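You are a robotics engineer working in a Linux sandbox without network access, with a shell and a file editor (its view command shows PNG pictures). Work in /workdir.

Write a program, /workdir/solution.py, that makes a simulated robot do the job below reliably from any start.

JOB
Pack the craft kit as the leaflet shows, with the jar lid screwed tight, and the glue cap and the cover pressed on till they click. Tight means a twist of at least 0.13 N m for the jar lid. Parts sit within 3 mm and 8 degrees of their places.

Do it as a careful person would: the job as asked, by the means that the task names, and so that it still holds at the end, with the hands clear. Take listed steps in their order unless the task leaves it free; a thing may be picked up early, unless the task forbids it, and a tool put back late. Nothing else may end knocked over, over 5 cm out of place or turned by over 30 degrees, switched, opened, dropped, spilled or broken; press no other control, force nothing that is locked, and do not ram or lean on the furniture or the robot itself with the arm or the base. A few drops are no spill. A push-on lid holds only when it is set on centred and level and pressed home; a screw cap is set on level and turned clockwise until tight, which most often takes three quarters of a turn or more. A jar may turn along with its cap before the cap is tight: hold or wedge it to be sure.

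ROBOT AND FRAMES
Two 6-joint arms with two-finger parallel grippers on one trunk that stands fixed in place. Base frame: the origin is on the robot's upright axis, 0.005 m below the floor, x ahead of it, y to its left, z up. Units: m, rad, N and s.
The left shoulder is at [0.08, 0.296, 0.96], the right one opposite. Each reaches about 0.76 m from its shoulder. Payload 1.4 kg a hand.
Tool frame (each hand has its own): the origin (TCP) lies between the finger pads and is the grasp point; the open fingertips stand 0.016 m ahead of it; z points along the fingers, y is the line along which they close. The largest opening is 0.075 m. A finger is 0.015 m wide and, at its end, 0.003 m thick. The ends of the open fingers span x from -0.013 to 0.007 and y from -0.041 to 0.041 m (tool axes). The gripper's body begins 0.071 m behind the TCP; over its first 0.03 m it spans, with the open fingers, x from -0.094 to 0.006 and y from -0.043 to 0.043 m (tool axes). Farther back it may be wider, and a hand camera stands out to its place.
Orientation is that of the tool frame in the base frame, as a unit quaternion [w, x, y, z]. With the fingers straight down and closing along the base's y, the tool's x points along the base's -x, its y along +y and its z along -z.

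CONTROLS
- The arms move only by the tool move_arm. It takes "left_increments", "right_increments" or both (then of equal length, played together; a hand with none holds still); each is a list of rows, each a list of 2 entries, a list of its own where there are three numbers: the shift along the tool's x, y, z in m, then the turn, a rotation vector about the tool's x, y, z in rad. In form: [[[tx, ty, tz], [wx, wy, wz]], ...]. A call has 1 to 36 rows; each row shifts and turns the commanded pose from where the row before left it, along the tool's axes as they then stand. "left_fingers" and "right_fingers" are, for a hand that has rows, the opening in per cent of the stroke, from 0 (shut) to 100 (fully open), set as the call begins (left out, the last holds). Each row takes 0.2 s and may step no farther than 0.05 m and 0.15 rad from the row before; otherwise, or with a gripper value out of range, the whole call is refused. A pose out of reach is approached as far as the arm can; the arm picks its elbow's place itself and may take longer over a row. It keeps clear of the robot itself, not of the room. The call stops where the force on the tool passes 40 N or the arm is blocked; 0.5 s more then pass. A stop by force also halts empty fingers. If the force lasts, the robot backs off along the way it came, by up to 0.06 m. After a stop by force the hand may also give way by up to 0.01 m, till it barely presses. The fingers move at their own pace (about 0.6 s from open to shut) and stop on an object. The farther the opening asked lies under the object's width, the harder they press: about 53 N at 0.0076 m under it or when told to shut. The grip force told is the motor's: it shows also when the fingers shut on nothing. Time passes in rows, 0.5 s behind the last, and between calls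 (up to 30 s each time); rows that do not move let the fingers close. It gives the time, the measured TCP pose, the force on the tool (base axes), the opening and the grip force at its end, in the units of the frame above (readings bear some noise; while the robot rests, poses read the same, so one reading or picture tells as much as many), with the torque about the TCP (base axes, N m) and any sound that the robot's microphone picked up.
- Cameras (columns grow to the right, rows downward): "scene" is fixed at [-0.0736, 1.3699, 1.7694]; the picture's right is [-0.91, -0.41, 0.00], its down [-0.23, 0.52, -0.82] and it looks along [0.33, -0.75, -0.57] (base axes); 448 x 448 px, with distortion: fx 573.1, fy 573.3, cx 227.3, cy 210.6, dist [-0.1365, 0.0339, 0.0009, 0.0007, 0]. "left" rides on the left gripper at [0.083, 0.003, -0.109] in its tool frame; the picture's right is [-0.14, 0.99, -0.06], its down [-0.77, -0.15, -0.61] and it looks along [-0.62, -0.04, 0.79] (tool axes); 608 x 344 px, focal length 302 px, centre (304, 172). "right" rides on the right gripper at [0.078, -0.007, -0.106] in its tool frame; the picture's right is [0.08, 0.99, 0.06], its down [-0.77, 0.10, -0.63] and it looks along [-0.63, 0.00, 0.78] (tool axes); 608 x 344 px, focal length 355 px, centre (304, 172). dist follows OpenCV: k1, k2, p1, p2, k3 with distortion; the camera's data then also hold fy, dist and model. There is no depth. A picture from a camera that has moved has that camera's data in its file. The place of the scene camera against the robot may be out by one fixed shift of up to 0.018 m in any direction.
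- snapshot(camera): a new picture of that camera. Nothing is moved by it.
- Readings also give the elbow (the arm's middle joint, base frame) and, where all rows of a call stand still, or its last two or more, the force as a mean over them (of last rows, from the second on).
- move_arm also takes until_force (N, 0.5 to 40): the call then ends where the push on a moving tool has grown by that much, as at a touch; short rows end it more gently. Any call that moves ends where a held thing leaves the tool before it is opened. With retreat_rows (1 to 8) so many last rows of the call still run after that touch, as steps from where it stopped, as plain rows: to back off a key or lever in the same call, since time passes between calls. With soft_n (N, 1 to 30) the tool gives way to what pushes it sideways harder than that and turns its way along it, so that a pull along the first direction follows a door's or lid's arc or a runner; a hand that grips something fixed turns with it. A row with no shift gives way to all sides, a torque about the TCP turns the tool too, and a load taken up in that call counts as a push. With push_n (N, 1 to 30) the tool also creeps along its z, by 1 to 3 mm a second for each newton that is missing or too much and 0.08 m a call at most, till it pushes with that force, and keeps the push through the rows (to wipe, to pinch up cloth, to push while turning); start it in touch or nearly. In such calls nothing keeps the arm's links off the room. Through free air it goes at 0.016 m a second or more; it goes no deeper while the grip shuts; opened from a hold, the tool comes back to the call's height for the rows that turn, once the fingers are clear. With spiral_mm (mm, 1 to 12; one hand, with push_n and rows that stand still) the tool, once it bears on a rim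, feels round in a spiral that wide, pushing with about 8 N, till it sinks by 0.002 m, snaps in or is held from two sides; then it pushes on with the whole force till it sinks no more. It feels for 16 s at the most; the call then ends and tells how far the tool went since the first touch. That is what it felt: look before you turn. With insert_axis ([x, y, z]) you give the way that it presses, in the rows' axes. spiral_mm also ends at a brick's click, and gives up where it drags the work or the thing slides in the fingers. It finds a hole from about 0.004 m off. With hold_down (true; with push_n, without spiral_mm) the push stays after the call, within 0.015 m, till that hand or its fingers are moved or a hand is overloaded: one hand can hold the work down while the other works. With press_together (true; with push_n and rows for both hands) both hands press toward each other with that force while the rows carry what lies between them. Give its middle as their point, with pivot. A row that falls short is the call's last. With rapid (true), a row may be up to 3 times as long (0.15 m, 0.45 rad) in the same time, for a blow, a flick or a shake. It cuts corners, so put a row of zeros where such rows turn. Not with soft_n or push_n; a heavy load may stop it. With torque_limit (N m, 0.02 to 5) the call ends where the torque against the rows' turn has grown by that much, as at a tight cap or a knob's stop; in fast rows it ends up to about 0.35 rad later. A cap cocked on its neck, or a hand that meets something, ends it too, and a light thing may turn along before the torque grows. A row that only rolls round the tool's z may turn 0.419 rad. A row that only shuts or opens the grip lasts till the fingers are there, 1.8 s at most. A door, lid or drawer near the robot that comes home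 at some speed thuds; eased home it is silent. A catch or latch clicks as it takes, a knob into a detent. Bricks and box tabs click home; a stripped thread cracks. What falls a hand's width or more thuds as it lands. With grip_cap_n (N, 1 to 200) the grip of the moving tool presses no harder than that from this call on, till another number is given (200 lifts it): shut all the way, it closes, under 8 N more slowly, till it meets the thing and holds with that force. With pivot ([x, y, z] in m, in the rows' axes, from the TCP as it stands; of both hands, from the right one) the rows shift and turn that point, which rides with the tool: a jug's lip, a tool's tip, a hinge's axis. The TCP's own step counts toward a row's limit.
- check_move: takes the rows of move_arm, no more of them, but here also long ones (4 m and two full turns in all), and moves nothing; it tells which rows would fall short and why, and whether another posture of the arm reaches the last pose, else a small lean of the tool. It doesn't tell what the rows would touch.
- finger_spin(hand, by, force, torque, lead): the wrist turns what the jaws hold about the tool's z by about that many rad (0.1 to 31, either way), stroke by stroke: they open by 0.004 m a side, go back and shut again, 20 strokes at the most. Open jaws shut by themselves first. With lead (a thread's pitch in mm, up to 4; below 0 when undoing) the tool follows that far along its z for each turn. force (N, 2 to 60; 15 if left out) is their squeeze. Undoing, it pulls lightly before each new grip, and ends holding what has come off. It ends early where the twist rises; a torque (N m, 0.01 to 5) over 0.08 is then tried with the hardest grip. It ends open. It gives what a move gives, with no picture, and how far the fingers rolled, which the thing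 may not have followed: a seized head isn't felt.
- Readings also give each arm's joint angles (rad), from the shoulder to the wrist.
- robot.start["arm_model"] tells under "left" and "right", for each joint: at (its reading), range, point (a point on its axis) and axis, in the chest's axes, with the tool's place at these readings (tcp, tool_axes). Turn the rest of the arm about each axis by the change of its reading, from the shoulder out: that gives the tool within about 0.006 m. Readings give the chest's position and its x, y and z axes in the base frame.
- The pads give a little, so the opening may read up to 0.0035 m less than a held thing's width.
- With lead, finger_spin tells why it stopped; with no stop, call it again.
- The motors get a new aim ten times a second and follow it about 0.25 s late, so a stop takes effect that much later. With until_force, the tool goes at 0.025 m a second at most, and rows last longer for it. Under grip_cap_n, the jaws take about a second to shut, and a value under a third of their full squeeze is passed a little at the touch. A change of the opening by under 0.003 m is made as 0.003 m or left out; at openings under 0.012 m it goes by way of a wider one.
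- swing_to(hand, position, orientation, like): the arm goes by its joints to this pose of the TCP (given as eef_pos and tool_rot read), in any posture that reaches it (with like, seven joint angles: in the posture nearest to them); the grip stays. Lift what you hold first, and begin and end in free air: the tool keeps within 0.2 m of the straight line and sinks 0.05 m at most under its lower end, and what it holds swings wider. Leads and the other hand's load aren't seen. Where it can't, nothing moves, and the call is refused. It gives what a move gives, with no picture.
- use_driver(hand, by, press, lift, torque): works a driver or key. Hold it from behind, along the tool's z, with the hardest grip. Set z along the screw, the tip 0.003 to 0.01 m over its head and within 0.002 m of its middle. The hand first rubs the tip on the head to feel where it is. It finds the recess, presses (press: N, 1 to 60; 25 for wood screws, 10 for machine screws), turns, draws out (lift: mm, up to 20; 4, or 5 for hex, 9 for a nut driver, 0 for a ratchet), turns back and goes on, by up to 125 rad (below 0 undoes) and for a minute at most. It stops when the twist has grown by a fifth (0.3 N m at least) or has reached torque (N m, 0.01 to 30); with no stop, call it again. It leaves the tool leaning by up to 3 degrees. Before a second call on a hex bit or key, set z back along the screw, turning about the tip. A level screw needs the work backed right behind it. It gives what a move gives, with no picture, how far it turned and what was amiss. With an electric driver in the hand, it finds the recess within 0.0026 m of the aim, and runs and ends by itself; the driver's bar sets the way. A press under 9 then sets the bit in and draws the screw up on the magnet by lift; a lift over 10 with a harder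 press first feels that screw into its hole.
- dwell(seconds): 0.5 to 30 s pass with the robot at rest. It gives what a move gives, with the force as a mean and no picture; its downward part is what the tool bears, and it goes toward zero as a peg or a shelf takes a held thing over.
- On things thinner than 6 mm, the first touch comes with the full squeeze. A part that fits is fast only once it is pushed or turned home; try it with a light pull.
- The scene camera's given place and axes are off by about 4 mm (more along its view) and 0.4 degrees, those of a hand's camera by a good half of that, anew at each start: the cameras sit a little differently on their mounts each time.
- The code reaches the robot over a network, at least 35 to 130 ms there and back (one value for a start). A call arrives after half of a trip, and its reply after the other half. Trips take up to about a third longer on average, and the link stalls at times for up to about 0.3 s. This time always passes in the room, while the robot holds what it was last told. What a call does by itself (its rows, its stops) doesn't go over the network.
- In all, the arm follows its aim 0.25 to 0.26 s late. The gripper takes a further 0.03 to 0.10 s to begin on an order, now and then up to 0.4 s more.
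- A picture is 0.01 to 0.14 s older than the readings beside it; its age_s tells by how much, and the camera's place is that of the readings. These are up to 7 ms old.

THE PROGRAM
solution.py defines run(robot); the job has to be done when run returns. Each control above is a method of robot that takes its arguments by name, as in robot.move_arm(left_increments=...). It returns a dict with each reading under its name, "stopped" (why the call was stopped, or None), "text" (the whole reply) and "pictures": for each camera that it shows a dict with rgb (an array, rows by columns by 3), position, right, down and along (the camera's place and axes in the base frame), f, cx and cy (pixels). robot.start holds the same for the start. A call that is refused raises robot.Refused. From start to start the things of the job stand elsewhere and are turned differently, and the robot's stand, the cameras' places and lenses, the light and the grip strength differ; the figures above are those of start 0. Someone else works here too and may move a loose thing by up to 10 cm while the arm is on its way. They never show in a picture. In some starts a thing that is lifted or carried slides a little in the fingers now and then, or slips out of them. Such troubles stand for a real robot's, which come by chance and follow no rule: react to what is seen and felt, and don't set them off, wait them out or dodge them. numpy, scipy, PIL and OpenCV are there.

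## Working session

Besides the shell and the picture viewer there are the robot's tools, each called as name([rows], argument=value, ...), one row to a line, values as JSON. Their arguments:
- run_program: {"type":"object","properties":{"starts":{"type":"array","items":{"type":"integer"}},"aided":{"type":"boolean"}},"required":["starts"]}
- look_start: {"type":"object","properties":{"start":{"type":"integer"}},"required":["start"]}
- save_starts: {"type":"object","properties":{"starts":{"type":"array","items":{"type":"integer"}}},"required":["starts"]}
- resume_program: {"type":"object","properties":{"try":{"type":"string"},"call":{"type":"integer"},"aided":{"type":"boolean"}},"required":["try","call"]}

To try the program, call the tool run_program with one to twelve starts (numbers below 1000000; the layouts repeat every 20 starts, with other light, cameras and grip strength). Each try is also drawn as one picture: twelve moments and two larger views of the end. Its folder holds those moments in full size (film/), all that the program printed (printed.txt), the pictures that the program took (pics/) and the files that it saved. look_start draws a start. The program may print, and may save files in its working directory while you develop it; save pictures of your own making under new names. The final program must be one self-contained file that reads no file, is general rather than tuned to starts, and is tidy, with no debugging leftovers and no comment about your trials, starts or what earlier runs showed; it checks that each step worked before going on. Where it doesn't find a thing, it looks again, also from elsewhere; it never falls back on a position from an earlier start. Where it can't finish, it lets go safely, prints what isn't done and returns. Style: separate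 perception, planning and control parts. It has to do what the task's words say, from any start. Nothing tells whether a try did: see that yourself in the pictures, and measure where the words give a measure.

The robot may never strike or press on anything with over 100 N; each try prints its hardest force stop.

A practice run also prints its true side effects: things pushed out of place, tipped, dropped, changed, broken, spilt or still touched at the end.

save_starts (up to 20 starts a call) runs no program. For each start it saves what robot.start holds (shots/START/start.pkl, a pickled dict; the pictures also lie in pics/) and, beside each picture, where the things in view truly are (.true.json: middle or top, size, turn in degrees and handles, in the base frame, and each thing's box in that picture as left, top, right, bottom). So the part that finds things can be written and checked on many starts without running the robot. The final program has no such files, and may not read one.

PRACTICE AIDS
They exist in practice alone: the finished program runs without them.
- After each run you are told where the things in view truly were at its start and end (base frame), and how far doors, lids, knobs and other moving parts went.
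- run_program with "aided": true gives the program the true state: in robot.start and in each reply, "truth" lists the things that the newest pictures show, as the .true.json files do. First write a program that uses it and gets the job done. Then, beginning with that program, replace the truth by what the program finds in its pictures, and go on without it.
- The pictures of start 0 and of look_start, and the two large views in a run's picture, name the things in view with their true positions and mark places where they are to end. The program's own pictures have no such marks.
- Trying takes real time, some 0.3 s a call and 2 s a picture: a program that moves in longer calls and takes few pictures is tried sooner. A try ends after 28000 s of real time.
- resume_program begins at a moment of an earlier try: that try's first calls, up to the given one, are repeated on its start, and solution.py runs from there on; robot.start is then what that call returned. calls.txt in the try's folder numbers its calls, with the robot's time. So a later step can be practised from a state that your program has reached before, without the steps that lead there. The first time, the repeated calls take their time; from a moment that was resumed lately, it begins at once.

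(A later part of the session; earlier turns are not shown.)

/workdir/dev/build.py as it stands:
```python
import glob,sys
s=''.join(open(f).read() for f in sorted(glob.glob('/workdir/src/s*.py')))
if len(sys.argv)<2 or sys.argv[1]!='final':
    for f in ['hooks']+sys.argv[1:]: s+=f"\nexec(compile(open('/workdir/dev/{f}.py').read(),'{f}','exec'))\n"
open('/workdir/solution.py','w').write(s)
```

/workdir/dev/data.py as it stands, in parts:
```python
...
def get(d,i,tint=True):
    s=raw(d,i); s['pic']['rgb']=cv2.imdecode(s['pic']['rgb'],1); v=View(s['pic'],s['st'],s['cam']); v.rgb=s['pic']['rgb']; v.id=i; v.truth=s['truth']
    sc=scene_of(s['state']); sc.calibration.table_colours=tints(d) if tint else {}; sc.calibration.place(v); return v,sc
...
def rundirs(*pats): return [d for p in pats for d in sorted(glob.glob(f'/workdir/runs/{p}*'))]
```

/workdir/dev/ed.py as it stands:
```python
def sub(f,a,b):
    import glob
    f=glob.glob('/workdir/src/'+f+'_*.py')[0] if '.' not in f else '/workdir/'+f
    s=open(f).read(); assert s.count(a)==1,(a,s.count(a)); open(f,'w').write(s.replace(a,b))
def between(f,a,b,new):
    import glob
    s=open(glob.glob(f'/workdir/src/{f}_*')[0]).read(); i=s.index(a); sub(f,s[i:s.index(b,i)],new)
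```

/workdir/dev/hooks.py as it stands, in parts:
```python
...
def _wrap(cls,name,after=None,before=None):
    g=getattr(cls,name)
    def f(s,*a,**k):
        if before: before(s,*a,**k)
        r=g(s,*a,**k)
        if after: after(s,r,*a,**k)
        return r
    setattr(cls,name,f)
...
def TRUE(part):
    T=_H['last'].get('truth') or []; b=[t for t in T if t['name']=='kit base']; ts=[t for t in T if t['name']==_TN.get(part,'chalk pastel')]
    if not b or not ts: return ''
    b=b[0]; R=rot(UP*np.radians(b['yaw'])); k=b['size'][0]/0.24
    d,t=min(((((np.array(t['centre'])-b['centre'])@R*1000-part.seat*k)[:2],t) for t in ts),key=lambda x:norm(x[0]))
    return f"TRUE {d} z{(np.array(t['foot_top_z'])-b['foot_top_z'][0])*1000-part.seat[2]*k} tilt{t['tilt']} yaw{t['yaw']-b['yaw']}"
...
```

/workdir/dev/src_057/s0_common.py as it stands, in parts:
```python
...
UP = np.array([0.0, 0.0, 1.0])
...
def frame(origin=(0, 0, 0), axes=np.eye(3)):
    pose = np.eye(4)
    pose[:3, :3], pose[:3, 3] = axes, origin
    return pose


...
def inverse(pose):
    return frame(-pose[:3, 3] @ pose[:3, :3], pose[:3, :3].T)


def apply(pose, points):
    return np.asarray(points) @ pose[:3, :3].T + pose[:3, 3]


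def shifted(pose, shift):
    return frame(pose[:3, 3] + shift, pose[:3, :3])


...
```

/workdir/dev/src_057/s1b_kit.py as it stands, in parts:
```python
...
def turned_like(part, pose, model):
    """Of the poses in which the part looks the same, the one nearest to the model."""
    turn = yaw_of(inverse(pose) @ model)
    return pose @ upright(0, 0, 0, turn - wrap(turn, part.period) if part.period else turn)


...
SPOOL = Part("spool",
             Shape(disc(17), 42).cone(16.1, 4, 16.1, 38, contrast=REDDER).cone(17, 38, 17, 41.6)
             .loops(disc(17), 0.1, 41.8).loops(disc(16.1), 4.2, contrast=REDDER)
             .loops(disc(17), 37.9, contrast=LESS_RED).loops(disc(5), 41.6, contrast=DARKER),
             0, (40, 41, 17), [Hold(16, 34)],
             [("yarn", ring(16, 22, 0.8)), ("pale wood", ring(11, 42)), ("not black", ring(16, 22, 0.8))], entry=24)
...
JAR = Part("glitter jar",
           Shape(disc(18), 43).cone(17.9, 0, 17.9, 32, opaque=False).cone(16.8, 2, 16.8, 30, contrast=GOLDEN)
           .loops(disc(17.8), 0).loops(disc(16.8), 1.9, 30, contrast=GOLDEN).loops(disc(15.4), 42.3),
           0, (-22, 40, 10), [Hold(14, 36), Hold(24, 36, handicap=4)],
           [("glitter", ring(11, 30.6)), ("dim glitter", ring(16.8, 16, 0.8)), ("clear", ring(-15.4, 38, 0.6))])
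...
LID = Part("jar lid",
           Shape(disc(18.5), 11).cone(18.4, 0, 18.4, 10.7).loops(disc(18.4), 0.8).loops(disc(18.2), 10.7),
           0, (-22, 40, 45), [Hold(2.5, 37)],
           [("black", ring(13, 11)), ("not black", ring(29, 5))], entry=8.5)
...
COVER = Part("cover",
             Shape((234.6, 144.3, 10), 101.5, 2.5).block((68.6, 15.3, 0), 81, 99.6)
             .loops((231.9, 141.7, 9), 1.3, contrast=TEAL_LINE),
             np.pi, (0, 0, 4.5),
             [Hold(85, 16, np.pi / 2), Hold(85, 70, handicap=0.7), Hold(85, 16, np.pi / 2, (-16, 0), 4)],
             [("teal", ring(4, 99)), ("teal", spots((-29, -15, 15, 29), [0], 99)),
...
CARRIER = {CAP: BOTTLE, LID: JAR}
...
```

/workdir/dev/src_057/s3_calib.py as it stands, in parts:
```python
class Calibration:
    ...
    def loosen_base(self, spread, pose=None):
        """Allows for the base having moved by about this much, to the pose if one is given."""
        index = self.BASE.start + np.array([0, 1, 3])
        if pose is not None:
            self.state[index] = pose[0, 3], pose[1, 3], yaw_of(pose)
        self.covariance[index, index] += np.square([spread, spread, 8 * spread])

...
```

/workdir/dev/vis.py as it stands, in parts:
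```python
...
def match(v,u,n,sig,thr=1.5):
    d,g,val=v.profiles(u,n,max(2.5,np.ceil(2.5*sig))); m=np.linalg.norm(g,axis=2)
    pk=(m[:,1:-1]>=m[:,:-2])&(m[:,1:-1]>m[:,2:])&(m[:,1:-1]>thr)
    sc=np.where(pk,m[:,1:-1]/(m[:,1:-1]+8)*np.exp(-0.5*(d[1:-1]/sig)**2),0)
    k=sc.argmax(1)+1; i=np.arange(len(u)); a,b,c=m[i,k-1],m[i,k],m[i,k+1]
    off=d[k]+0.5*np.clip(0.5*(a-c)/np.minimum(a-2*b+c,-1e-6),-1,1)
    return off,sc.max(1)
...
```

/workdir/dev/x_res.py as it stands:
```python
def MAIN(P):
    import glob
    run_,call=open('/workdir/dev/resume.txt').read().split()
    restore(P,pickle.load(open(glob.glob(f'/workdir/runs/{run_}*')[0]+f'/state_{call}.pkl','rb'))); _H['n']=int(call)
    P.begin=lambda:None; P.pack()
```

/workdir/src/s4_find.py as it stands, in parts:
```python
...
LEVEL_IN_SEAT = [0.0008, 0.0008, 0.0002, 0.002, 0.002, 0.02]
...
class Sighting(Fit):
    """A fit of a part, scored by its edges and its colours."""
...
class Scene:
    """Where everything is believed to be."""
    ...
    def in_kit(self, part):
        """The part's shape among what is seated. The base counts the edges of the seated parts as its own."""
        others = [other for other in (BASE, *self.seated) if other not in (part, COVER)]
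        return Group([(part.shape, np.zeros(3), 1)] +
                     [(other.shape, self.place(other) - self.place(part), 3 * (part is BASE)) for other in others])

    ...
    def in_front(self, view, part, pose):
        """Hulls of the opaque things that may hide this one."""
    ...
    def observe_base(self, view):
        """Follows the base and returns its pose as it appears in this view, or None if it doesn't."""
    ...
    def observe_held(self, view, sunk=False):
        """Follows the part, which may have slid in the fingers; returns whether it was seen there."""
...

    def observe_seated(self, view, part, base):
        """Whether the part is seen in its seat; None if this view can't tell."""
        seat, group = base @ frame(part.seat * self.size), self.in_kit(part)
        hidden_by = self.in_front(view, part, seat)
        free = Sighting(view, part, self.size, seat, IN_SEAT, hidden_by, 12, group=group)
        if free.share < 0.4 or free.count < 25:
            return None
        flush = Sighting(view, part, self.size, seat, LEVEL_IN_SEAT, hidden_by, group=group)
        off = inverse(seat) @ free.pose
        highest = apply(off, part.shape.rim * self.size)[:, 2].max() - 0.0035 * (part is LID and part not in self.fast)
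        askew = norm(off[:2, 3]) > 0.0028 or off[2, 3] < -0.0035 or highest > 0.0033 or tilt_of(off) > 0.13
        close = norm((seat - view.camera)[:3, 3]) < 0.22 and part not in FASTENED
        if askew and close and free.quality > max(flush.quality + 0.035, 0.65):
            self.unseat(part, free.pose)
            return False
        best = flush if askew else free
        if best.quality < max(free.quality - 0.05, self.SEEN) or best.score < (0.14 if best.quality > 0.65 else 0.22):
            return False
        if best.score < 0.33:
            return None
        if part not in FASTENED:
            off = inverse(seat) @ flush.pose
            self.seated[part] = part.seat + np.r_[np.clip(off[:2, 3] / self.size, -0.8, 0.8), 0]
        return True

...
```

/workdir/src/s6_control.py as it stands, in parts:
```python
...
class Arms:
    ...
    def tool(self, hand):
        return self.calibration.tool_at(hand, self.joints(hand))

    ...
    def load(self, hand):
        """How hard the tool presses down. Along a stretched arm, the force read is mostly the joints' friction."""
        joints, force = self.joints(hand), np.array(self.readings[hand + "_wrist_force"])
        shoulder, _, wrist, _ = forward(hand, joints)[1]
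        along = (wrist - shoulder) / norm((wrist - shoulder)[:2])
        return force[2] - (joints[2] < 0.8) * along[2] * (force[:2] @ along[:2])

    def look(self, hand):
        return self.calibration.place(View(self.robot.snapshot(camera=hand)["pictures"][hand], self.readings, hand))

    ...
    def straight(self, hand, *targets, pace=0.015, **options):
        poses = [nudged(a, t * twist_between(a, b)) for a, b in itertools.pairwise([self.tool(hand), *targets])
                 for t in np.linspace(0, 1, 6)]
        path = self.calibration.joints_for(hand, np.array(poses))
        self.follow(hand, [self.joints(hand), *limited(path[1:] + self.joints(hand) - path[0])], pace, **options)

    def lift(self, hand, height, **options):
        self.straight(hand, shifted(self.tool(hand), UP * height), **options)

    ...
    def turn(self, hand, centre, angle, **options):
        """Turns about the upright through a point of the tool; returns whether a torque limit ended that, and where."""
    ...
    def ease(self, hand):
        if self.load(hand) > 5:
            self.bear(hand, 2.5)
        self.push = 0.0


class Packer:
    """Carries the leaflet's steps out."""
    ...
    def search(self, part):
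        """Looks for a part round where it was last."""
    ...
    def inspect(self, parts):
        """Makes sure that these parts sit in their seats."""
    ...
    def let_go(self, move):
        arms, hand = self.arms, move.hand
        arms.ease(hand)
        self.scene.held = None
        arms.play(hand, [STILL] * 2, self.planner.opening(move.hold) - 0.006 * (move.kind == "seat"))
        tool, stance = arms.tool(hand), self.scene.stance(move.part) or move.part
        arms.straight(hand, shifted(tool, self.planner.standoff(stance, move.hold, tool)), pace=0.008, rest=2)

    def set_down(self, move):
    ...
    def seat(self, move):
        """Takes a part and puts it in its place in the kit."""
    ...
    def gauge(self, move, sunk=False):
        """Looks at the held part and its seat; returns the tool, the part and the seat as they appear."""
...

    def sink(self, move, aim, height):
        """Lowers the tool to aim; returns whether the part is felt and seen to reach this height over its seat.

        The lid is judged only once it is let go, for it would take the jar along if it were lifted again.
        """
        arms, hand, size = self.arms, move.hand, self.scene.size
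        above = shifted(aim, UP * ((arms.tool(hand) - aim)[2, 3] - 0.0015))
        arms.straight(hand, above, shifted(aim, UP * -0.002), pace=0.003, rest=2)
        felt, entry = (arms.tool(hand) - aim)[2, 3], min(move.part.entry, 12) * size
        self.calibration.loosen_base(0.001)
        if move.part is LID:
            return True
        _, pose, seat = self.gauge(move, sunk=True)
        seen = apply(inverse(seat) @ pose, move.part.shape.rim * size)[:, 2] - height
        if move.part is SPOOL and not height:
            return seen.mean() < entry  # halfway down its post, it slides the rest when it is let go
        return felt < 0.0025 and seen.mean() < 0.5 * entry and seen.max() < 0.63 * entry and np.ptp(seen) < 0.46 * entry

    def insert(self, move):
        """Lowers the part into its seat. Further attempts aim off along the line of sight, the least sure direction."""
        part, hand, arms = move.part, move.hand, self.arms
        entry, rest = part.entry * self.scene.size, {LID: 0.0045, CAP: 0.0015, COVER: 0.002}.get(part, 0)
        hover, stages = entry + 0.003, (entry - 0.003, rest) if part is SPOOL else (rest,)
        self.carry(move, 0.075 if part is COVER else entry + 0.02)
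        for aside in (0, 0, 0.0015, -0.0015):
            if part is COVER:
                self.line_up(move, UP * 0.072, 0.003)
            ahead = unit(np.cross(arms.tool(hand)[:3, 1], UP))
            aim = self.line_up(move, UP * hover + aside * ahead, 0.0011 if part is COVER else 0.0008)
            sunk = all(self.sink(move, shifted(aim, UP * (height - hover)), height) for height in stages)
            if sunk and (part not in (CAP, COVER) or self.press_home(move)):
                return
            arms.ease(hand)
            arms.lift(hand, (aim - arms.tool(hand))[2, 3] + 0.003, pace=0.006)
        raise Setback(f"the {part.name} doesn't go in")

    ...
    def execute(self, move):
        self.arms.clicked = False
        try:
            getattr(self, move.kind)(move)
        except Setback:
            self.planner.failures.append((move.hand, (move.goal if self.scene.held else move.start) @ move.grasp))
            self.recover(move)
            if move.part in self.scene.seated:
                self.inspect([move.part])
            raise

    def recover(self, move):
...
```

```bash
cd /workdir && sed -n 79,100p src/s1b_kit.py; sed -n '/^class Fit/,$p' src/s2_track.py; cd dev; python - <<'E'
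import pickle,glob
for k in (144,145,146,147,148,149,150,151):
    d=pickle.load(open(f'/workdir/runs/060_start274/v{k:03d}.pkl','rb'))
    print(k,[(t['centre'],t['yaw'],t['tilt'],t['foot_top_z']) for t in d['truth'] or [] if t['name'] in('jar lid','glitter jar')])
E
```

```text
BOTTLE = Part("glue bottle",
              Shape(disc(13), 60).cone(13.1, 0, 13.1, 39).cone(13.1, 39, 11, 43.6)
              .cone(5.6, 45, 5.6, 50).cone(5.6, 50, 2.1, 60).loops(disc(13.1), 1)
              .loops(disc(13.1), 10.7, contrast=DARKER).loops(disc(13.1), 15.6, contrast=LIGHTER)
              .loops(disc(11), 43.6).loops(disc(5.6), 44.8).loops(disc(2.1), 60),
              0, (-85, 40, 10), [Hold(17, 26), Hold(31, 26, handicap=4)],
              [("blue", ring(13, 13, 0.8)), ("label", ring(13, 37, 0.8)), ("white", ring(8, 45))], squeeze=18)
JAR = Part("glitter jar",
           Shape(disc(18), 43).cone(17.9, 0, 17.9, 32, opaque=False).cone(16.8, 2, 16.8, 30, contrast=GOLDEN)
           .loops(disc(17.8), 0).loops(disc(16.8), 1.9, 30, contrast=GOLDEN).loops(disc(15.4), 42.3),
           0, (-22, 40, 10), [Hold(14, 36), Hold(24, 36, handicap=4)],
           [("glitter", ring(11, 30.6)), ("dim glitter", ring(16.8, 16, 0.8)), ("clear", ring(-15.4, 38, 0.6))])
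CAP = Part("glue cap",
           Shape(disc(8.8), 20).cone(8.5, 0, 6.9, 20).loops(disc(8.5), 0.1).loops(disc(6.9), 20),
           0, (-85, 40, 54.6), [Hold(5, 17)],
           [("red", ring(3, 20)), ("red", ring(8, 10, 0.5)),
            ("not red", np.vstack([spots([0], (-16, 16), 10), (-15, 0, 20), (15, 0, 0)]))], entry=16)
LID = Part("jar lid",
           Shape(disc(18.5), 11).cone(18.4, 0, 18.4, 10.7).loops(disc(18.4), 0.8).loops(disc(18.2), 10.7),
           0, (-22, 40, 45), [Hold(2.5, 37)],
           [("black", ring(13, 11)), ("not black", ring(29, 5))], entry=8.5)
HANDLE = Shape((70, 16, 0), 101.5).block((68.6, 15.3, 0), 81, 99.6)
class Fit:
    """Fits a shape's edges to a picture, starting from a guess.

    leeway holds the standard deviations of the guess: three shifts and three turns along the given axes.
    """

    def __init__(self, view, shape, size, guess, leeway, hidden_by=(), search=0, spread=3, axes=np.eye(3)):
        self.view, self.shape, self.size, self.guess = view, shape, size, guess
        self.stiffness = np.kron(np.eye(2), axes) @ np.diag(1 / np.square(leeway)) @ np.kron(np.eye(2), axes.T)
        self.mask = view.mask_without(hidden_by)
        self.pose, self.quality, self.count, self.share = guess, 0.0, 0, 0.0
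        self.covariance = np.linalg.inv(self.stiffness)
        for start in [guess] + (self._seeds(search) if search else []):
            self._refine(start, spread)

    @property
    def support(self):
        """The quality, marked down where it rests on few edges."""
        return self.quality * self.count / (self.count + 15)

    def departure(self):
        """By how many pixels the edges found lie off those of the guess."""
        rows = self._rows(self.pose, self._edges(self.pose)[0])[2]
        return np.sqrt(np.mean(np.square(rows @ twist_between(self.pose, self.guess))))

    def _edges(self, pose):
        marks = self.shape.edges(apply(inverse(pose), self.view.camera[:3, 3]) / self.size)
        keep = self.view.within(self.view.pixels(apply(pose, marks[:, :3] * self.size)), self.mask)
        return marks[keep], keep.sum() / max(len(keep), 1)

    def _rows(self, pose, marks):
        """Pixels and normals of the edges, and how a twist of the shape moves them along the normals."""
        view, points = self.view, apply(pose, marks[:, :3] * self.size)
        pixels, normals = view.edge_pixels(points, marks[:, 3:6] @ pose[:3, :3].T)
        depth = (points - view.camera[:3, 3]) @ view.camera[:3, 2:3]
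        push = np.c_[normals * view.focal, -(normals * (pixels - view.centre)).sum(1)] / depth @ view.camera[:3, :3].T
        return pixels, normals, np.c_[push, np.cross(points - pose[:3, 3], push)]

    def _seeds(self, search):
        """Poses near the guess at which the edges, slid over the picture, match best."""
        marks, found = self._edges(self.guess)[0], []
        if len(marks) < 12:
            return []
        marks = marks[::len(marks) // 200 + 1]
        steps = np.arange(-search, search + 1, 2.0)
        slides = np.stack(np.meshgrid(steps, steps), -1).reshape(-1, 2)
        turn_step = 4 / max(np.abs(self._rows(self.guess, marks)[2][:, 5]).max(), 1e-6)
        turn_count = min(int(2 / np.sqrt(self.stiffness[5, 5]) / turn_step), 4)
        for k in range(-turn_count, turn_count + 1):
            pose = nudged(self.guess, np.r_[0, 0, 0, UP * k * turn_step])
            pixels, normals, rows = self._rows(pose, marks)
            score = np.einsum("spk,pk->s", sample(self.view.edge_field, pixels + slides[:, None]), doubled(normals))
            grid = score.reshape(len(steps), -1)
            solver = np.linalg.solve(rows.T @ rows + 4 * self.stiffness, rows.T)
            found += [(score[i], pose, solver @ (normals @ slides[i]))
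                      for i in np.flatnonzero((grid == cv2.dilate(grid, np.ones((3, 3)))) & (grid > 0.6 * grid.max()))]
        return [nudged(pose, twist) for _, pose, twist in sorted(found, key=lambda f: -f[0])[:3]]

    def _refine(self, pose, spread):
        for spreads in ((spread, spread, 2, 2), (1.5, 1.2, 1, 1, 1)):
            marks, share = self._edges(pose)
            if len(marks) < 12:
                return
            for s in spreads:
                pixels, normals, rows = self._rows(pose, marks)
                offsets, weights = self.view.nearest_edges(pixels, normals, marks[:, 6:], s)
                weighted = rows.T * weights / (s * s * (0.5 + len(marks) / 200))
                covariance = np.linalg.inv(weighted @ rows + self.stiffness)
                pull = weighted @ offsets + self.stiffness @ twist_between(pose, self.guess)
                pose = nudged(pose, covariance @ pull)
        if weights.sum() / (len(marks) + 15) > self.support:
            self.pose, self.quality, self.count, self.share = pose, weights.mean(), len(marks), share
            self.covariance = covariance


144 [([0.439, 0.062, 0.775], -53.0, 0, [0.753, 0.796]), ([0.44, 0.062, 0.804], -54.0, 0, [0.798, 0.81])]
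145 [([0.438, 0.062, 0.776], -52.0, 4, [0.753, 0.798]), ([0.437, 0.063, 0.798], -55.0, 4, [0.791, 0.805])]
146 [([0.439, 0.061, 0.782], -52.0, 5, [0.759, 0.805]), ([0.438, 0.062, 0.804], -55.0, 5, [0.797, 0.811])]
147 [([0.442, 0.06, 0.782], -52.0, 5, [0.759, 0.804]), ([0.441, 0.061, 0.804], -55.0, 5, [0.797, 0.811])]
148 [([0.441, 0.06, 0.781], -52.0, 5, [0.758, 0.803]), ([0.44, 0.061, 0.802], -55.0, 5, [0.795, 0.81])]
149 [([0.438, 0.062, 0.777], -51.0, 11, [0.752, 0.802]), ([0.435, 0.065, 0.799], -55.0, 11, [0.789, 0.808])]
150 [([0.442, 0.059, 0.78], -52.0, 12, [0.755, 0.805]), ([0.438, 0.062, 0.802], -55.0, 12, [0.792, 0.812])]
151 [([0.47, 0.226, 0.765], -30.0, 1, [0.743, 0.786]), ([0.471, 0.226, 0.787], -34.0, 1, [0.781, 0.793])]
```

```bash
cd /workdir/dev && cat > t_hang.py <<'E'
from data import *
import sys,re
np.set_printoptions(suppress=True,precision=2,linewidth=200)
def pics(d,name):
    on=False; out=[]; last=None
    for l in open(d+'/log.txt'):
        if l.startswith('MOVE'): on=f' {name} seat' in l
        m=re.search(r' pic (\d+)$',l)
        if m: last=int(m[1])
        m=re.match(r' gauge \[(.*?)\]',l)
        if m and on and float(m[1].split()[2])<(15 if name=='jar lid' else 22): out.append(last)
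    return out
for name in ('jar lid',):
  for d in rundirs(*sys.argv[1:]):
    for i in pics(d,name):
        v,sc=get(d,i); part=sc.held; base=sc.observe_base(v)
        if base is None: continue
        sc.observe_held(v); pose=v.tool@sc.in_hand; car=CARRIER[part]; seat=sc.seat(car,base); g=sc.in_kit(car); hid=sc.in_front(v,car,seat)
        a=Sighting(v,car,sc.size,seat,LEVEL_IN_SEAT,hid,group=g)
        b=Sighting(v,car,sc.size,turned_like(part,pose,seat)@frame(UP*((car.seat-part.seat)[2]*sc.size-0.0045)),[0.002,0.002,0.0015,0.05,0.05,0.01],hid,6,group=g)
        print(d[-12:],i,np.array([a.quality,b.quality,b.quality-a.quality]),a.count,b.count,(b.pose-seat)[:3,3]*1000)
E
python t_hang.py 060 059_start25 058_start24 | sort -k3 | awk '{print}' | cut -c1-110 | python -c "
import sys,re
L=[l for l in sys.stdin]
key=lambda l:float(re.search(r'\[(.*?)\]',l)[1].split()[2])
L.sort(key=key); print(len(L)); print(''.join(L[:3]),''.join(L[len(L)//2:len(L)//2+3]),''.join(L[-14:]))"
```

```text
64
058_start245 145 [ 0.56  0.53 -0.03] 132 132 [-1.55 -1.07  3.21]
059_start254 224 [ 0.5   0.48 -0.02] 121 107 [-1.2   0.85  3.37]
059_start252 129 [ 0.51  0.49 -0.02] 129 130 [-0.47 -0.79  0.83]
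 060_start269 164 [0.44 0.49 0.06] 112 91 [0.29 0.02 3.99]
060_start273 144 [0.44 0.5  0.06] 131 111 [-1.92 -0.89  6.93]
058_start243 150 [0.5  0.56 0.06] 112 119 [ 0.22  0.12 -0.13]
 058_start247 133 [0.46 0.57 0.11] 131 111 [-1.99 -0.44  5.45]
060_start265 137 [0.42 0.54 0.12] 126 97 [-0.95 -1.17  5.79]
058_start241 147 [0.46 0.58 0.12] 144 124 [-0.76 -1.98  8.38]
059_start258 160 [0.58 0.7  0.12] 129 102 [-1.69  1.06  4.4 ]
059_start258 159 [0.58 0.7  0.12] 134 122 [-1.78  1.29  5.03]
060_start263 151 [0.61 0.72 0.12] 127 83 [-0.27  0.32  3.51]
060_start264 163 [0.48 0.61 0.13] 124 84 [-1.28  0.97  4.33]
058_start243 151 [0.54 0.68 0.14] 123 84 [-0.19  0.44  3.12]
060_start274 239 [0.29 0.44 0.15] 122 63 [ 3.87 -2.87  9.74]
060_start269 165 [0.45 0.61 0.17] 118 66 [ 0.12 -0.    5.71]
060_start274 146 [0.39 0.66 0.27] 112 62 [ 1.22 -0.85  8.88]
060_start274 147 [0.39 0.66 0.28] 124 65 [ 4.13 -2.32  9.01]
060_start274 148 [0.39 0.67 0.28] 118 63 [ 3.26 -1.82  7.73]
060_start274 150 [0.38 0.75 0.37] 98 45 [ 5.42 -3.82  5.66]
```

```bash
cd /workdir/dev && sed -i 's/^        b=Sighting.*/        b=Sighting(v,car,sc.size,shifted(seat,UP*0.007),[0.002,0.002,0.001,0.06,0.06,0.03],hid,8,group=g)/' t_hang.py && python t_hang.py 060 059_start25 058_start24 | cut -c1-110 | python -c "
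import sys,re
L=[l for l in sys.stdin]
key=lambda l:float(re.search(r'\[(.*?)\]',l)[1].split()[2])
L.sort(key=key); print(len(L)); print(''.join(L[len(L)//2:len(L)//2+2]),''.join(L[-9:]))"
```

```text
64
060_start266 141 [0.44 0.5  0.06] 132 108 [1.4  1.77 6.94]
060_start273 144 [0.44 0.5  0.06] 131 111 [-1.99 -0.97  7.17]
 058_start243 151 [0.54 0.66 0.12] 123 70 [-0.18  0.39  5.11]
060_start269 164 [0.44 0.56 0.13] 112 64 [-0.18  0.31  6.01]
059_start258 160 [0.58 0.7  0.13] 129 102 [-1.95  1.33  5.63]
058_start241 147 [0.46 0.59 0.13] 144 123 [-0.54 -1.68  6.97]
060_start274 239 [0.29 0.43 0.14] 122 68 [ 4.16 -4.2   8.1 ]
060_start269 165 [0.45 0.6  0.16] 118 66 [0.05 0.11 6.3 ]
060_start274 148 [0.39 0.67 0.28] 118 64 [ 3.42 -1.98  7.21]
060_start274 147 [0.39 0.68 0.29] 124 65 [ 4.43 -2.62  7.63]
060_start274 146 [0.39 0.69 0.3 ] 112 64 [ 1.58 -1.22  7.52]
```

```bash
cd /workdir/dev && cat > e_.py <<'E'
from ed import *
between('s6','''    def sink(self, move, aim, height):''','''    def insert(self, move):''','''    def sink(self, move, aim, height):
        """Lowers the tool to aim; returns whether the part is felt and seen to reach this height over its seat."""
        arms, hand, size = self.arms, move.hand, self.scene.size
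        above = shifted(aim, UP * ((arms.tool(hand) - aim)[2, 3] - 0.0015))
        arms.straight(hand, above, shifted(aim, UP * -0.002), pace=0.003, rest=2)
        felt, entry = (arms.tool(hand) - aim)[2, 3], min(move.part.entry, 12) * size
        self.calibration.loosen_base(0.001)
        _, pose, seat = self.gauge(move, sunk=True)
        seen = apply(inverse(seat) @ pose, move.part.shape.rim * size)[:, 2] - height
        if move.part is SPOOL and not height:
            return seen.mean() < entry  # halfway down its post, it slides the rest when it is let go
        on_the_rim = seen.mean() > (entry - height if move.part is LID else entry) / 2
        return felt < 0.0025 and seen.max() < 0.63 * entry and np.ptp(seen) < 0.46 * entry and not on_the_rim

''')
sub('s6','''            arms.ease(hand)
            arms.lift(hand, (aim - arms.tool(hand))[2, 3] + 0.003, pace=0.006)
''','''            arms.ease(hand)
            low = arms.tool(hand)
            arms.lift(hand, (aim - low)[2, 3] + 0.003, pace=0.006)
            if part is LID and self.scene.jar_hangs(arms.look(hand)):
                return arms.straight(hand, low, pace=0.003, rest=2)
''')
sub('s6','''            if move.part in self.scene.seated:
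                self.inspect([move.part])
            raise
''','''            if touched := [part for part in (move.part, CARRIER.get(move.part)) if part in self.scene.seated]:
                self.inspect(touched)
            raise
''')
sub('s4','''    def observe_seated(self, view, part, base):''','''    def jar_hangs(self, view):
        """Whether the lid, which has just been lifted off the jar, had caught the thread and took the jar along."""
        seat = self.seat(JAR, self.observe_base(view))
        sight = functools.partial(Sighting, view, JAR, self.size, hidden_by=self.in_front(view, JAR, seat),
                                  group=self.in_kit(JAR))
        raised = sight(shifted(seat, UP * 0.007), [0.002, 0.002, 0.001, 0.06, 0.06, 0.03], search=8)
        return raised.quality > sight(seat, LEVEL_IN_SEAT).quality + 0.22

    def observe_seated(self, view, part, base):''')
E
python e_.py; sed -i 's/^        b=Sighting.*/        print(d[-12:],i,sc.jar_hangs(v)); continue/' t_hang.py; python t_hang.py 060_start274 060_start269
cat > x_lid.py <<'E'
# resume with the lid's first sink judged as failed
_sk=Packer.sink; _st={'n':0}
def _sink(s,move,aim,h):
    r=_sk(s,move,aim,h)
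    if move.part is LID:
        _st['n']+=1
        if _st['n']==1: return False
    return r
Packer.sink=_sink
_wrap(Scene,'jar_hangs',lambda s,r,*a:LOG(' gauge hangs',r,TRUE(JAR),TRUE(LID)))
_un=Scene.undone
Scene.undone=lambda s:[p for p in _un(s) if p is not COVER]
E
python build.py x_res x_lid
```

```text
060_start274 144 False
060_start274 146 True
060_start274 147 True
060_start274 148 True
060_start274 150 False
060_start274 206 False
060_start274 239 False
060_start269 164 False
060_start269 165 False
```

resume_program(try="060_start274", call=399, aided=true)

```text
start 274: the program ran to its end; ended at 786 s after 119 calls; force stops 0; side effects: none; picture: runs/062_start274/film.png
truly, at the start (base frame, m): kit base middle [0.523, 0.056, 0.764], turned -79.0 degrees; chalk pastel middle [0.697, 0.106, 0.751], turned 3.0 degrees; chalk pastel middle [0.486, -0.156, 0.751], turned -30.0 degrees; chalk pastel middle [0.671, 0.267, 0.751], turned 14.0 degrees; chalk pastel middle [0.443, 0.333, 0.751], turned -59.0 degrees; glue bottle middle [0.365, 0.337, 0.773], turned -33.0 degrees; glitter jar middle [0.482, 0.202, 0.765], turned -79.0 degrees; yarn spool middle [0.385, 0.199, 0.764], turned -137.0 degrees; sticker roll middle [0.546, 0.275, 0.753], turned -34.0 degrees; stamp block middle [0.503, -0.348, 0.757], turned -153.0 degrees; bottle cap middle [0.373, 0.103, 0.753], turned -172.0 degrees; jar lid middle [0.713, 0.019, 0.749], turned -48.0 degrees; kit cover middle [0.684, -0.294, 0.793], turned -69.0 degrees
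truly, at the end (base frame, m): kit base middle [0.401, 0.037, 0.764], turned -81.0 degrees; chalk pastel middle [0.361, 0.121, 0.761], turned -81.0 degrees; chalk pastel middle [0.366, 0.089, 0.761], turned -81.0 degrees; chalk pastel middle [0.372, 0.057, 0.761], turned -81.0 degrees; chalk pastel middle [0.378, 0.026, 0.761], turned -81.0 degrees; glue bottle middle [0.426, 0.125, 0.783], turned -25.0 degrees; glitter jar middle [0.436, 0.064, 0.775], turned -118.0 degrees; yarn spool middle [0.446, 0.004, 0.781], turned -157.0 degrees; sticker roll middle [0.414, -0.044, 0.77], turned -95.0 degrees; stamp block middle [0.37, -0.012, 0.767], turned -81.0 degrees; bottle cap middle [0.426, 0.125, 0.808], turned -161.0 degrees; jar lid middle [0.436, 0.064, 0.793], turned -139.0 degrees; kit cover middle [0.684, -0.294, 0.793], turned -69.0 degrees
```

```bash
cd /workdir && dev/ctx 062_start274 '30,125' 'xx' | cut -c1-150 | grep -v " uf $" | head -40
```

```text
 gauge [-0.5 0.1 11.1 -0.1 0. 0. ] TRUE [ 0.4 -0.5] z[10.8 21.8] tilt0 yaw26.0
 #416 move l n7 t610.9 [435.6 55.1 811.2] F [ 2.1 -1.6 3. ] Mz -0.01 o 0.0356 
 gaugeS [ 0.5 0.1 3.7 0.3 -0.3 -0. ] TRUE [0.6 0.4] z[ 3.8 14.8] tilt0 yaw26.0
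 #418 move l n5 t612.8 [435.3 55.7 820.4] F [-0.1 -0.2 -2.9] Mz 0.01 o 0.0356 
 gauge hangs False TRUE [-0.4 0.6] z[ 8.2 51.2] tilt0 yaw27.0 TRUE [-0.4 0.6] z[11.8 22.8] tilt0 yaw26.0
 gauge [-0.5 0.9 12.1 0.3 -0.2 -0. ] TRUE [-0.4 0.6] z[11.8 22.8] tilt0 yaw26.0
 gauge [ 0.1 -0.3 11.7 0.3 0.1 -0. ] TRUE [0.6 0.4] z[10.8 21.8] tilt0 yaw26.0
 #425 move l n8 t618.7 [435.3 55.2 811.2] F [-2.3 2. 0.7] Mz 0.02 o 0.0356 
 gaugeS [-0.6 -0.2 4.1 -0.1 -0.1 0. ] TRUE [ 0.4 -0.5] z[ 3.8 14.8] tilt0 yaw26.0
 #427 move l n2 t620.2 [436.7 54.5 811.4] F [-5.4 2.6 0.9] Mz 0.04 o 0.0465 
 #428 move l n7 t622.2 [436.4 55.4 833.4] F [ 4. -2.4 -0.8] Mz -0.03 o 0.0465 
 DONE jar lid TRUE [0.6 0.4] z[ 3.8 14.8] tilt0 yaw26.0
MOVE @429 jar lid screw left lean0 w37 cost-2.0 [433.4 69.8] [433.4 69.8] cpu4
 #430 move l n12 t625.6 [435.2 54. 832.5] F [-1. -0.6 0.1] Mz 0.01 o 0.0525 
 #432 move l n2 t626.8 [436.4 56.3 822.8] F [-2.2 0.8 0.4] Mz -0.02 o 0.0525 
 #435 move l n3 t631.4 [435.5 55.7 806.9] F [ 2.7 -1.3 -0.3] Mz 0.0 o 0.0353 {'grip_cap_n': 25} 
 #436 move l n3 t632.5 [435.4 55.6 806.8] F [ 0. -0.1 0. ] Mz 0.0 o 0.035 {'grip_cap_n': 200} 
 #437 move l n5 t634.1 [435. 56.3 806.2] F [ 5. -3.3 5.9] Mz -0.01 o 0.035 
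 #438 move l n5 t635.6 [434.8 56.2 804.3] F [-1.1 1.7 10.5] Mz -0.02 o 0.035 
 #439 move l n5 t637.2 [435.1 57.3 803.8] F [-2.1 -0.4 13.1] Mz -0.02 o 0.035 
 #440 move l n24 t647.4 [434.5 58.3 801.8] F [ 0. -1.2 12. ] Mz 0.06 o 0.035 {'torque_limit': 0.05} 
 #441 move l n5 t648.9 [435.4 58.6 803.5] F [-4.1 3.9 2.2] Mz 0.08 o 0.035 
 #442 move l n2 t650.0 [435.1 58.4 803.4] F [-4.8 3.3 0.9] Mz 0.04 o 0.0521 
 #443 move l n7 t652.0 [433.4 60.7 822.2] F [-0.3 -1. -2.4] Mz 0.03 o 0.0521 
 DONE jar lid TRUE [-0.5 -0.4] z[ 2.8 13.8] tilt0 yaw-94.0 2.1 False
MOVE @444 jar lid screw left lean0 w37 cost-2.0 [432.8 70.5] [432.8 70.5] cpu5
 #445 move l n21 t657.1 [436.1 53.8 832.7] F [-0.2 -0.7 0.8] Mz -0.01 o 0.0521 
 #447 move l n2 t658.3 [435.2 56.5 820.4] F [-0.4 0.7 1.2] Mz 0.01 o 0.0521 
 #450 move l n3 t662.4 [435.8 56.3 807.9] F [-4.3 2.7 0.7] Mz -0.01 o 0.0356 {'grip_cap_n': 25} 
 #451 move l n3 t663.6 [435.8 56.1 808. ] F [-0.5 0.2 -0.7] Mz 0.03 o 0.0356 {'grip_cap_n': 200} 
 #452 move l n5 t665.1 [435.2 57. 806.4] F [-2.7 1.8 3.8] Mz -0.01 o 0.0356 
 #453 move l n5 t666.7 [434.7 57. 805.3] F [ 2.9 -1.1 11.5] Mz -0.03 o 0.0356 
 #454 move l n5 t668.2 [434.7 56.9 804.8] F [-2.8 1. 11.1] Mz -0.03 o 0.0356 
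 #455 move l n5 t669.8 [433.8 56.7 804.2] F [ 1.5 -1.4 15.3] Mz -0.02 o 0.0356 
 #456 move l n24 t680.4 [434. 59.3 802.7] F [ 2.2 -3.4 13.6] Mz 0.05 o 0.0356 {'torque_limit': 0.05} 
 #457 move l n5 t681.9 [435. 59.4 804.3] F [ 1.8 -1.3 3.6] Mz 0.02 o 0.0356 
 #458 move l n2 t683.0 [433.8 60.3 803.7] F [ 0.1 -0.6 0.7] Mz 0.01 o 0.0525 
 #459 move l n7 t685.0 [432.3 61.7 823.6] F [ 0.3 -0.5 -2.1] Mz 0.01 o 0.0525 
```

```bash
cd /workdir/dev && cp -r ../src src_062 && cat > e_.py <<'E'
from ed import *
sub('s6','''            arms.ease(hand)
            low = arms.tool(hand)
            arms.lift(hand, (aim - low)[2, 3] + 0.003, pace=0.006)
            if part is LID and self.scene.jar_hangs(arms.look(hand)):
                return arms.straight(hand, low, pace=0.003, rest=2)
''','''            if part is LID:  # it may have caught the thread, and would lift the jar
                arms.turn(hand, self.scene.in_hand[:3, 3], 0.35)
            arms.ease(hand)
            arms.lift(hand, (aim - arms.tool(hand))[2, 3] + 0.003, pace=0.006)
''')
between('s4','''    def jar_hangs(self, view):''','''    def observe_seated(self, view, part, base):''','')
E
python e_.py; sed -i "s/^_wrap(Scene,'jar_hangs'.*/_wrap(Packer,'gauge',lambda s,r,m,**a:LOG(' gauge jar',TRUE(JAR)))/; s/if p is not COVER\]/if p is not COVER and p not in s.seated]/" x_lid.py; python build.py x_res x_lid
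```

```text
(no output)
```

resume_program(try="060_start274", call=399, aided=true)

```text
start 274: the program ran to its end; ended at 629 s after 33 calls; force stops 0; side effects: none; picture: runs/063_start274/film.png
truly, at the start (base frame, m): kit base middle [0.523, 0.056, 0.764], turned -79.0 degrees; chalk pastel middle [0.697, 0.106, 0.751], turned 3.0 degrees; chalk pastel middle [0.486, -0.156, 0.751], turned -30.0 degrees; chalk pastel middle [0.671, 0.267, 0.751], turned 14.0 degrees; chalk pastel middle [0.443, 0.333, 0.751], turned -59.0 degrees; glue bottle middle [0.365, 0.337, 0.773], turned -33.0 degrees; glitter jar middle [0.482, 0.202, 0.765], turned -79.0 degrees; yarn spool middle [0.385, 0.199, 0.764], turned -137.0 degrees; sticker roll middle [0.546, 0.275, 0.753], turned -34.0 degrees; stamp block middle [0.503, -0.348, 0.757], turned -153.0 degrees; bottle cap middle [0.373, 0.103, 0.753], turned -172.0 degrees; jar lid middle [0.713, 0.019, 0.749], turned -48.0 degrees; kit cover middle [0.684, -0.294, 0.793], turned -69.0 degrees
truly, at the end (base frame, m): kit base middle [0.403, 0.035, 0.764], turned -81.0 degrees; chalk pastel middle [0.365, 0.12, 0.761], turned -81.0 degrees; chalk pastel middle [0.37, 0.088, 0.761], turned -81.0 degrees; chalk pastel middle [0.375, 0.056, 0.761], turned -81.0 degrees; chalk pastel middle [0.38, 0.023, 0.761], turned -81.0 degrees; glue bottle middle [0.429, 0.123, 0.783], turned -25.0 degrees; glitter jar middle [0.438, 0.062, 0.775], turned -37.0 degrees; yarn spool middle [0.448, 0.002, 0.781], turned -159.0 degrees; sticker roll middle [0.414, -0.046, 0.77], turned -95.0 degrees; stamp block middle [0.372, -0.016, 0.767], turned -81.0 degrees; bottle cap middle [0.429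, 0.123, 0.808], turned -160.0 degrees; jar lid middle [0.438, 0.062, 0.797], turned -35.0 degrees; kit cover middle [0.684, -0.294, 0.793], turned -69.0 degrees
```

```bash
cd /workdir && dev/ctx 063_start274 '30,125' 'xx' | cut -c1-150 | grep -v " uf $" | head -30
```

```text
 gauge [-1. 0.6 33. -0.4 -0.2 0. ] TRUE [-0.5 -0.4] z[32.7 43.7] tilt1 yaw27.0
 gauge jar TRUE [0.6 0.4] z[ 0.2 43.2] tilt0 yaw28.0
 gauge [ 0.4 1.2 10.2 0.1 -0.3 -0. ] TRUE [-0.4 0.6] z[ 9.8 20.8] tilt0 yaw27.0
 gauge jar TRUE [0.6 0.4] z[ 0.2 43.2] tilt0 yaw28.0
 gauge [ 0.5 0.2 12. -0. -0.1 0. ] TRUE [0.6 0.4] z[11.8 22.8] tilt0 yaw27.0
 gauge jar TRUE [0.6 0.4] z[ 0.2 43.2] tilt0 yaw28.0
 #419 move l n8 t613.3 [432.1 55.6 809.2] F [-0.1 1.3 3.8] Mz -0.05 o 0.0356 
 gaugeS [-0.4 0.2 4. 0.1 0.2 -0. ] TRUE [ 0.4 -0.5] z[ 3.8 14.8] tilt0 yaw27.0
 gauge jar TRUE [ 0.4 -0.5] z[ 0.2 43.2] tilt0 yaw28.0
 #421 move l n7 t615.6 [433.2 55.6 810.4] F [ 3.6 -1.3 4.6] Mz -0.05 o 0.0356 
 #422 move l n5 t617.1 [432.8 55.8 816.9] F [-0.4 0. -1.2] Mz -0.02 o 0.0356 
 gauge [-0.2 -1. 9.3 -0.1 0.4 -0. ] TRUE [ 1.4 -0.7] z[ 9.8 20.8] tilt0 yaw47.0
 gauge jar TRUE [ 1.4 -0.7] z[ 6.2 48.2] tilt0 yaw44.0
 gauge [-0.2 -0.4 12.8 -0.2 0. -0. ] TRUE [ 0.4 -0.5] z[12.8 24.8] tilt0 yaw46.0
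 gauge jar TRUE [ 0.4 -0.5] z[10.2 52.2] tilt0 yaw44.0
 #427 move l n8 t621.9 [432.2 56.2 809.7] F [-5.4 2.2 1.4] Mz 0.0 o 0.0356 
 gaugeS [-0.4 0.1 3.8 -0. 0.1 0. ] TRUE [ 0.4 -0.5] z[ 3.8 14.8] tilt0 yaw46.0
 gauge jar TRUE [ 0.4 -0.5] z[ 0.2 43.2] tilt0 yaw44.0
 #429 move l n2 t623.1 [432.3 56.3 809. ] F [1.4 0.7 0.5] Mz 0.02 o 0.0455 
 #430 move l n7 t625.0 [432. 56.7 832.5] F [-0.9 -0.3 -0.5] Mz 0.03 o 0.0455 
 DONE jar lid TRUE [ 0.4 -0.5] z[ 3.8 14.8] tilt0 yaw46.0
 #432 move l n13 t628.5 [ 242.2 270.9 1041.5] F [ 1.4 -0.7 0.8] Mz 0.04 o 0.0205 
END [] cpu3
```

```bash
cd /workdir && python - <<'E'
import re,glob,numpy as np,sys
np.set_printoptions(suppress=True,precision=1,linewidth=200)
rows=[]
for f in sorted(g for r in ('04','05','06') for g in glob.glob(f'runs/{r}*/log.txt')):
    on=False; pos=0
    for l in open(f):
        if l.startswith('MOVE'): on=' jar lid seat' in l
        m=re.search(r'move . n\d+ \S+ \[(.*?)\] F \[(.*?)\]',l)
        if m: F=float(m[2].split()[2]); prev,pos=pos,np.array(m[1].split(),float)
        m=re.match(r' gauge \[(.*?)\]',l)
        if m: z0=float(m[1].split()[2])
        m=re.match(r' gaugeS \[(.*?)\] TRUE \[(.*?)\] z\[(.*?)\] tilt(\d+)',l)
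        if m and on and int(m[4])<90:
            s=np.array(m[1].split(),float); z=np.array(m[3].split(),float)
            rows.append((f[5:17],z.mean()-5.4,int(m[4]),s[2]-4.5,z0-4.5+(pos-prev)[2],F,np.hypot(*s[:2])))
a=np.array([r[1:] for r in rows]); c=a[:,0]<5.0
print('true z, tilt, seen, felt, F, xy')
for q in (0,5,50,95,100): print(q,np.percentile(a[c],q,axis=0))
for r in rows:
    if r[1]>=5.0: print(r[0],np.array(r[1:]))
E
```

```text
true z, tilt, seen, felt, F, xy
0 [ 1.2  0.  -2.4 -2.5 -0.5  0. ]
5 [ 3.2  0.  -1.4 -1.9  0.3  0.1]
50 [ 3.9  0.  -0.3 -0.8  2.8  0.5]
95 [4.7 1.6 0.7 0.1 6.4 1.3]
100 [4.9 3.  3.3 1.  9.3 3.4]
040_start162 [ 5.2  1.   1.1 -0.3  1.9  0.3]
040_start167 [ 6.2  0.   0.5 -0.5  1.6  0.9]
040_start168 [ 5.3  1.   0.3 -0.4  1.4  0.2]
040_start180 [6.4 3.  1.7 2.2 5.8 1. ]
042_start171 [ 5.3  0.  -0.1 -0.8  2.   0.4]
042_start187 [ 5.7  1.   0.8 -0.5  1.2  0.6]
053_start227 [ 5.2  0.   0.  -0.6  0.   0. ]
053_start228 [ 5.3  0.   1.6 -0.1  1.6  1.4]
053_start229 [ 5.   0.   0.3 -0.5  0.3  0.4]
053_start231 [8.8 2.  2.4 1.3 9.2 0.8]
053_start232 [7.4 0.  3.2 1.8 5.8 1.8]
055_start235 [6.9 5.  4.  0.3 8.  3.3]
058_start241 [7.5 1.  3.1 0.7 6.3 3. ]
058_start241 [7.5 1.  1.5 1.9 9.6 0.1]
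058_start244 [ 5.5  1.   1.5 -0.1  1.6  0.5]
058_start245 [7.5 1.  3.2 1.7 8.3 0.4]
058_start247 [6.2 0.  0.8 0.1 1.4 0.3]
058_start249 [7.5 0.  1.9 3.3 8.2 3.1]
058_start250 [6.6 2.  4.  1.1 6.6 1.9]
058_start250 [6.1 4.  1.7 1.8 9.2 1.2]
059_start256 [7.2 2.  2.4 1.2 3.9 1.2]
059_start256 [ 5.2  2.   0.2 -0.6  3.5  1.3]
060_start268 [ 5.3  2.  -0.3 -1.2  1.6  0.6]
060_start269 [6.  0.  1.2 0.6 1.6 1.4]
060_start270 [ 5.1  2.   1.7 -1.   2.3  1.5]
060_start274 [ 5.4  4.   2.5 -0.6  4.   4.3]
060_start274 [ 5.9 11.   2.   1.5  8.5  5.5]
```

```bash
cd /workdir/dev && cat > e_.py <<'E'
from ed import *
sub('s6','''            if part is LID:  # it may have caught the thread, and would lift the jar
                arms.turn(hand, self.scene.in_hand[:3, 3], 0.35)
''','')
sub('s6','''        on_the_rim = seen.mean() > (entry - height if move.part is LID else entry) / 2
''','''        on_the_rim = seen.mean() > (0.75 * (entry - height) - felt if move.part is LID else entry / 2)
''')
E
python e_.py; python build.py; cd ..; awk 'length>120{print FILENAME": "FNR}' src/*.py; python -m pyflakes solution.py 2>/dev/null | head
```

```text
(no output)
```

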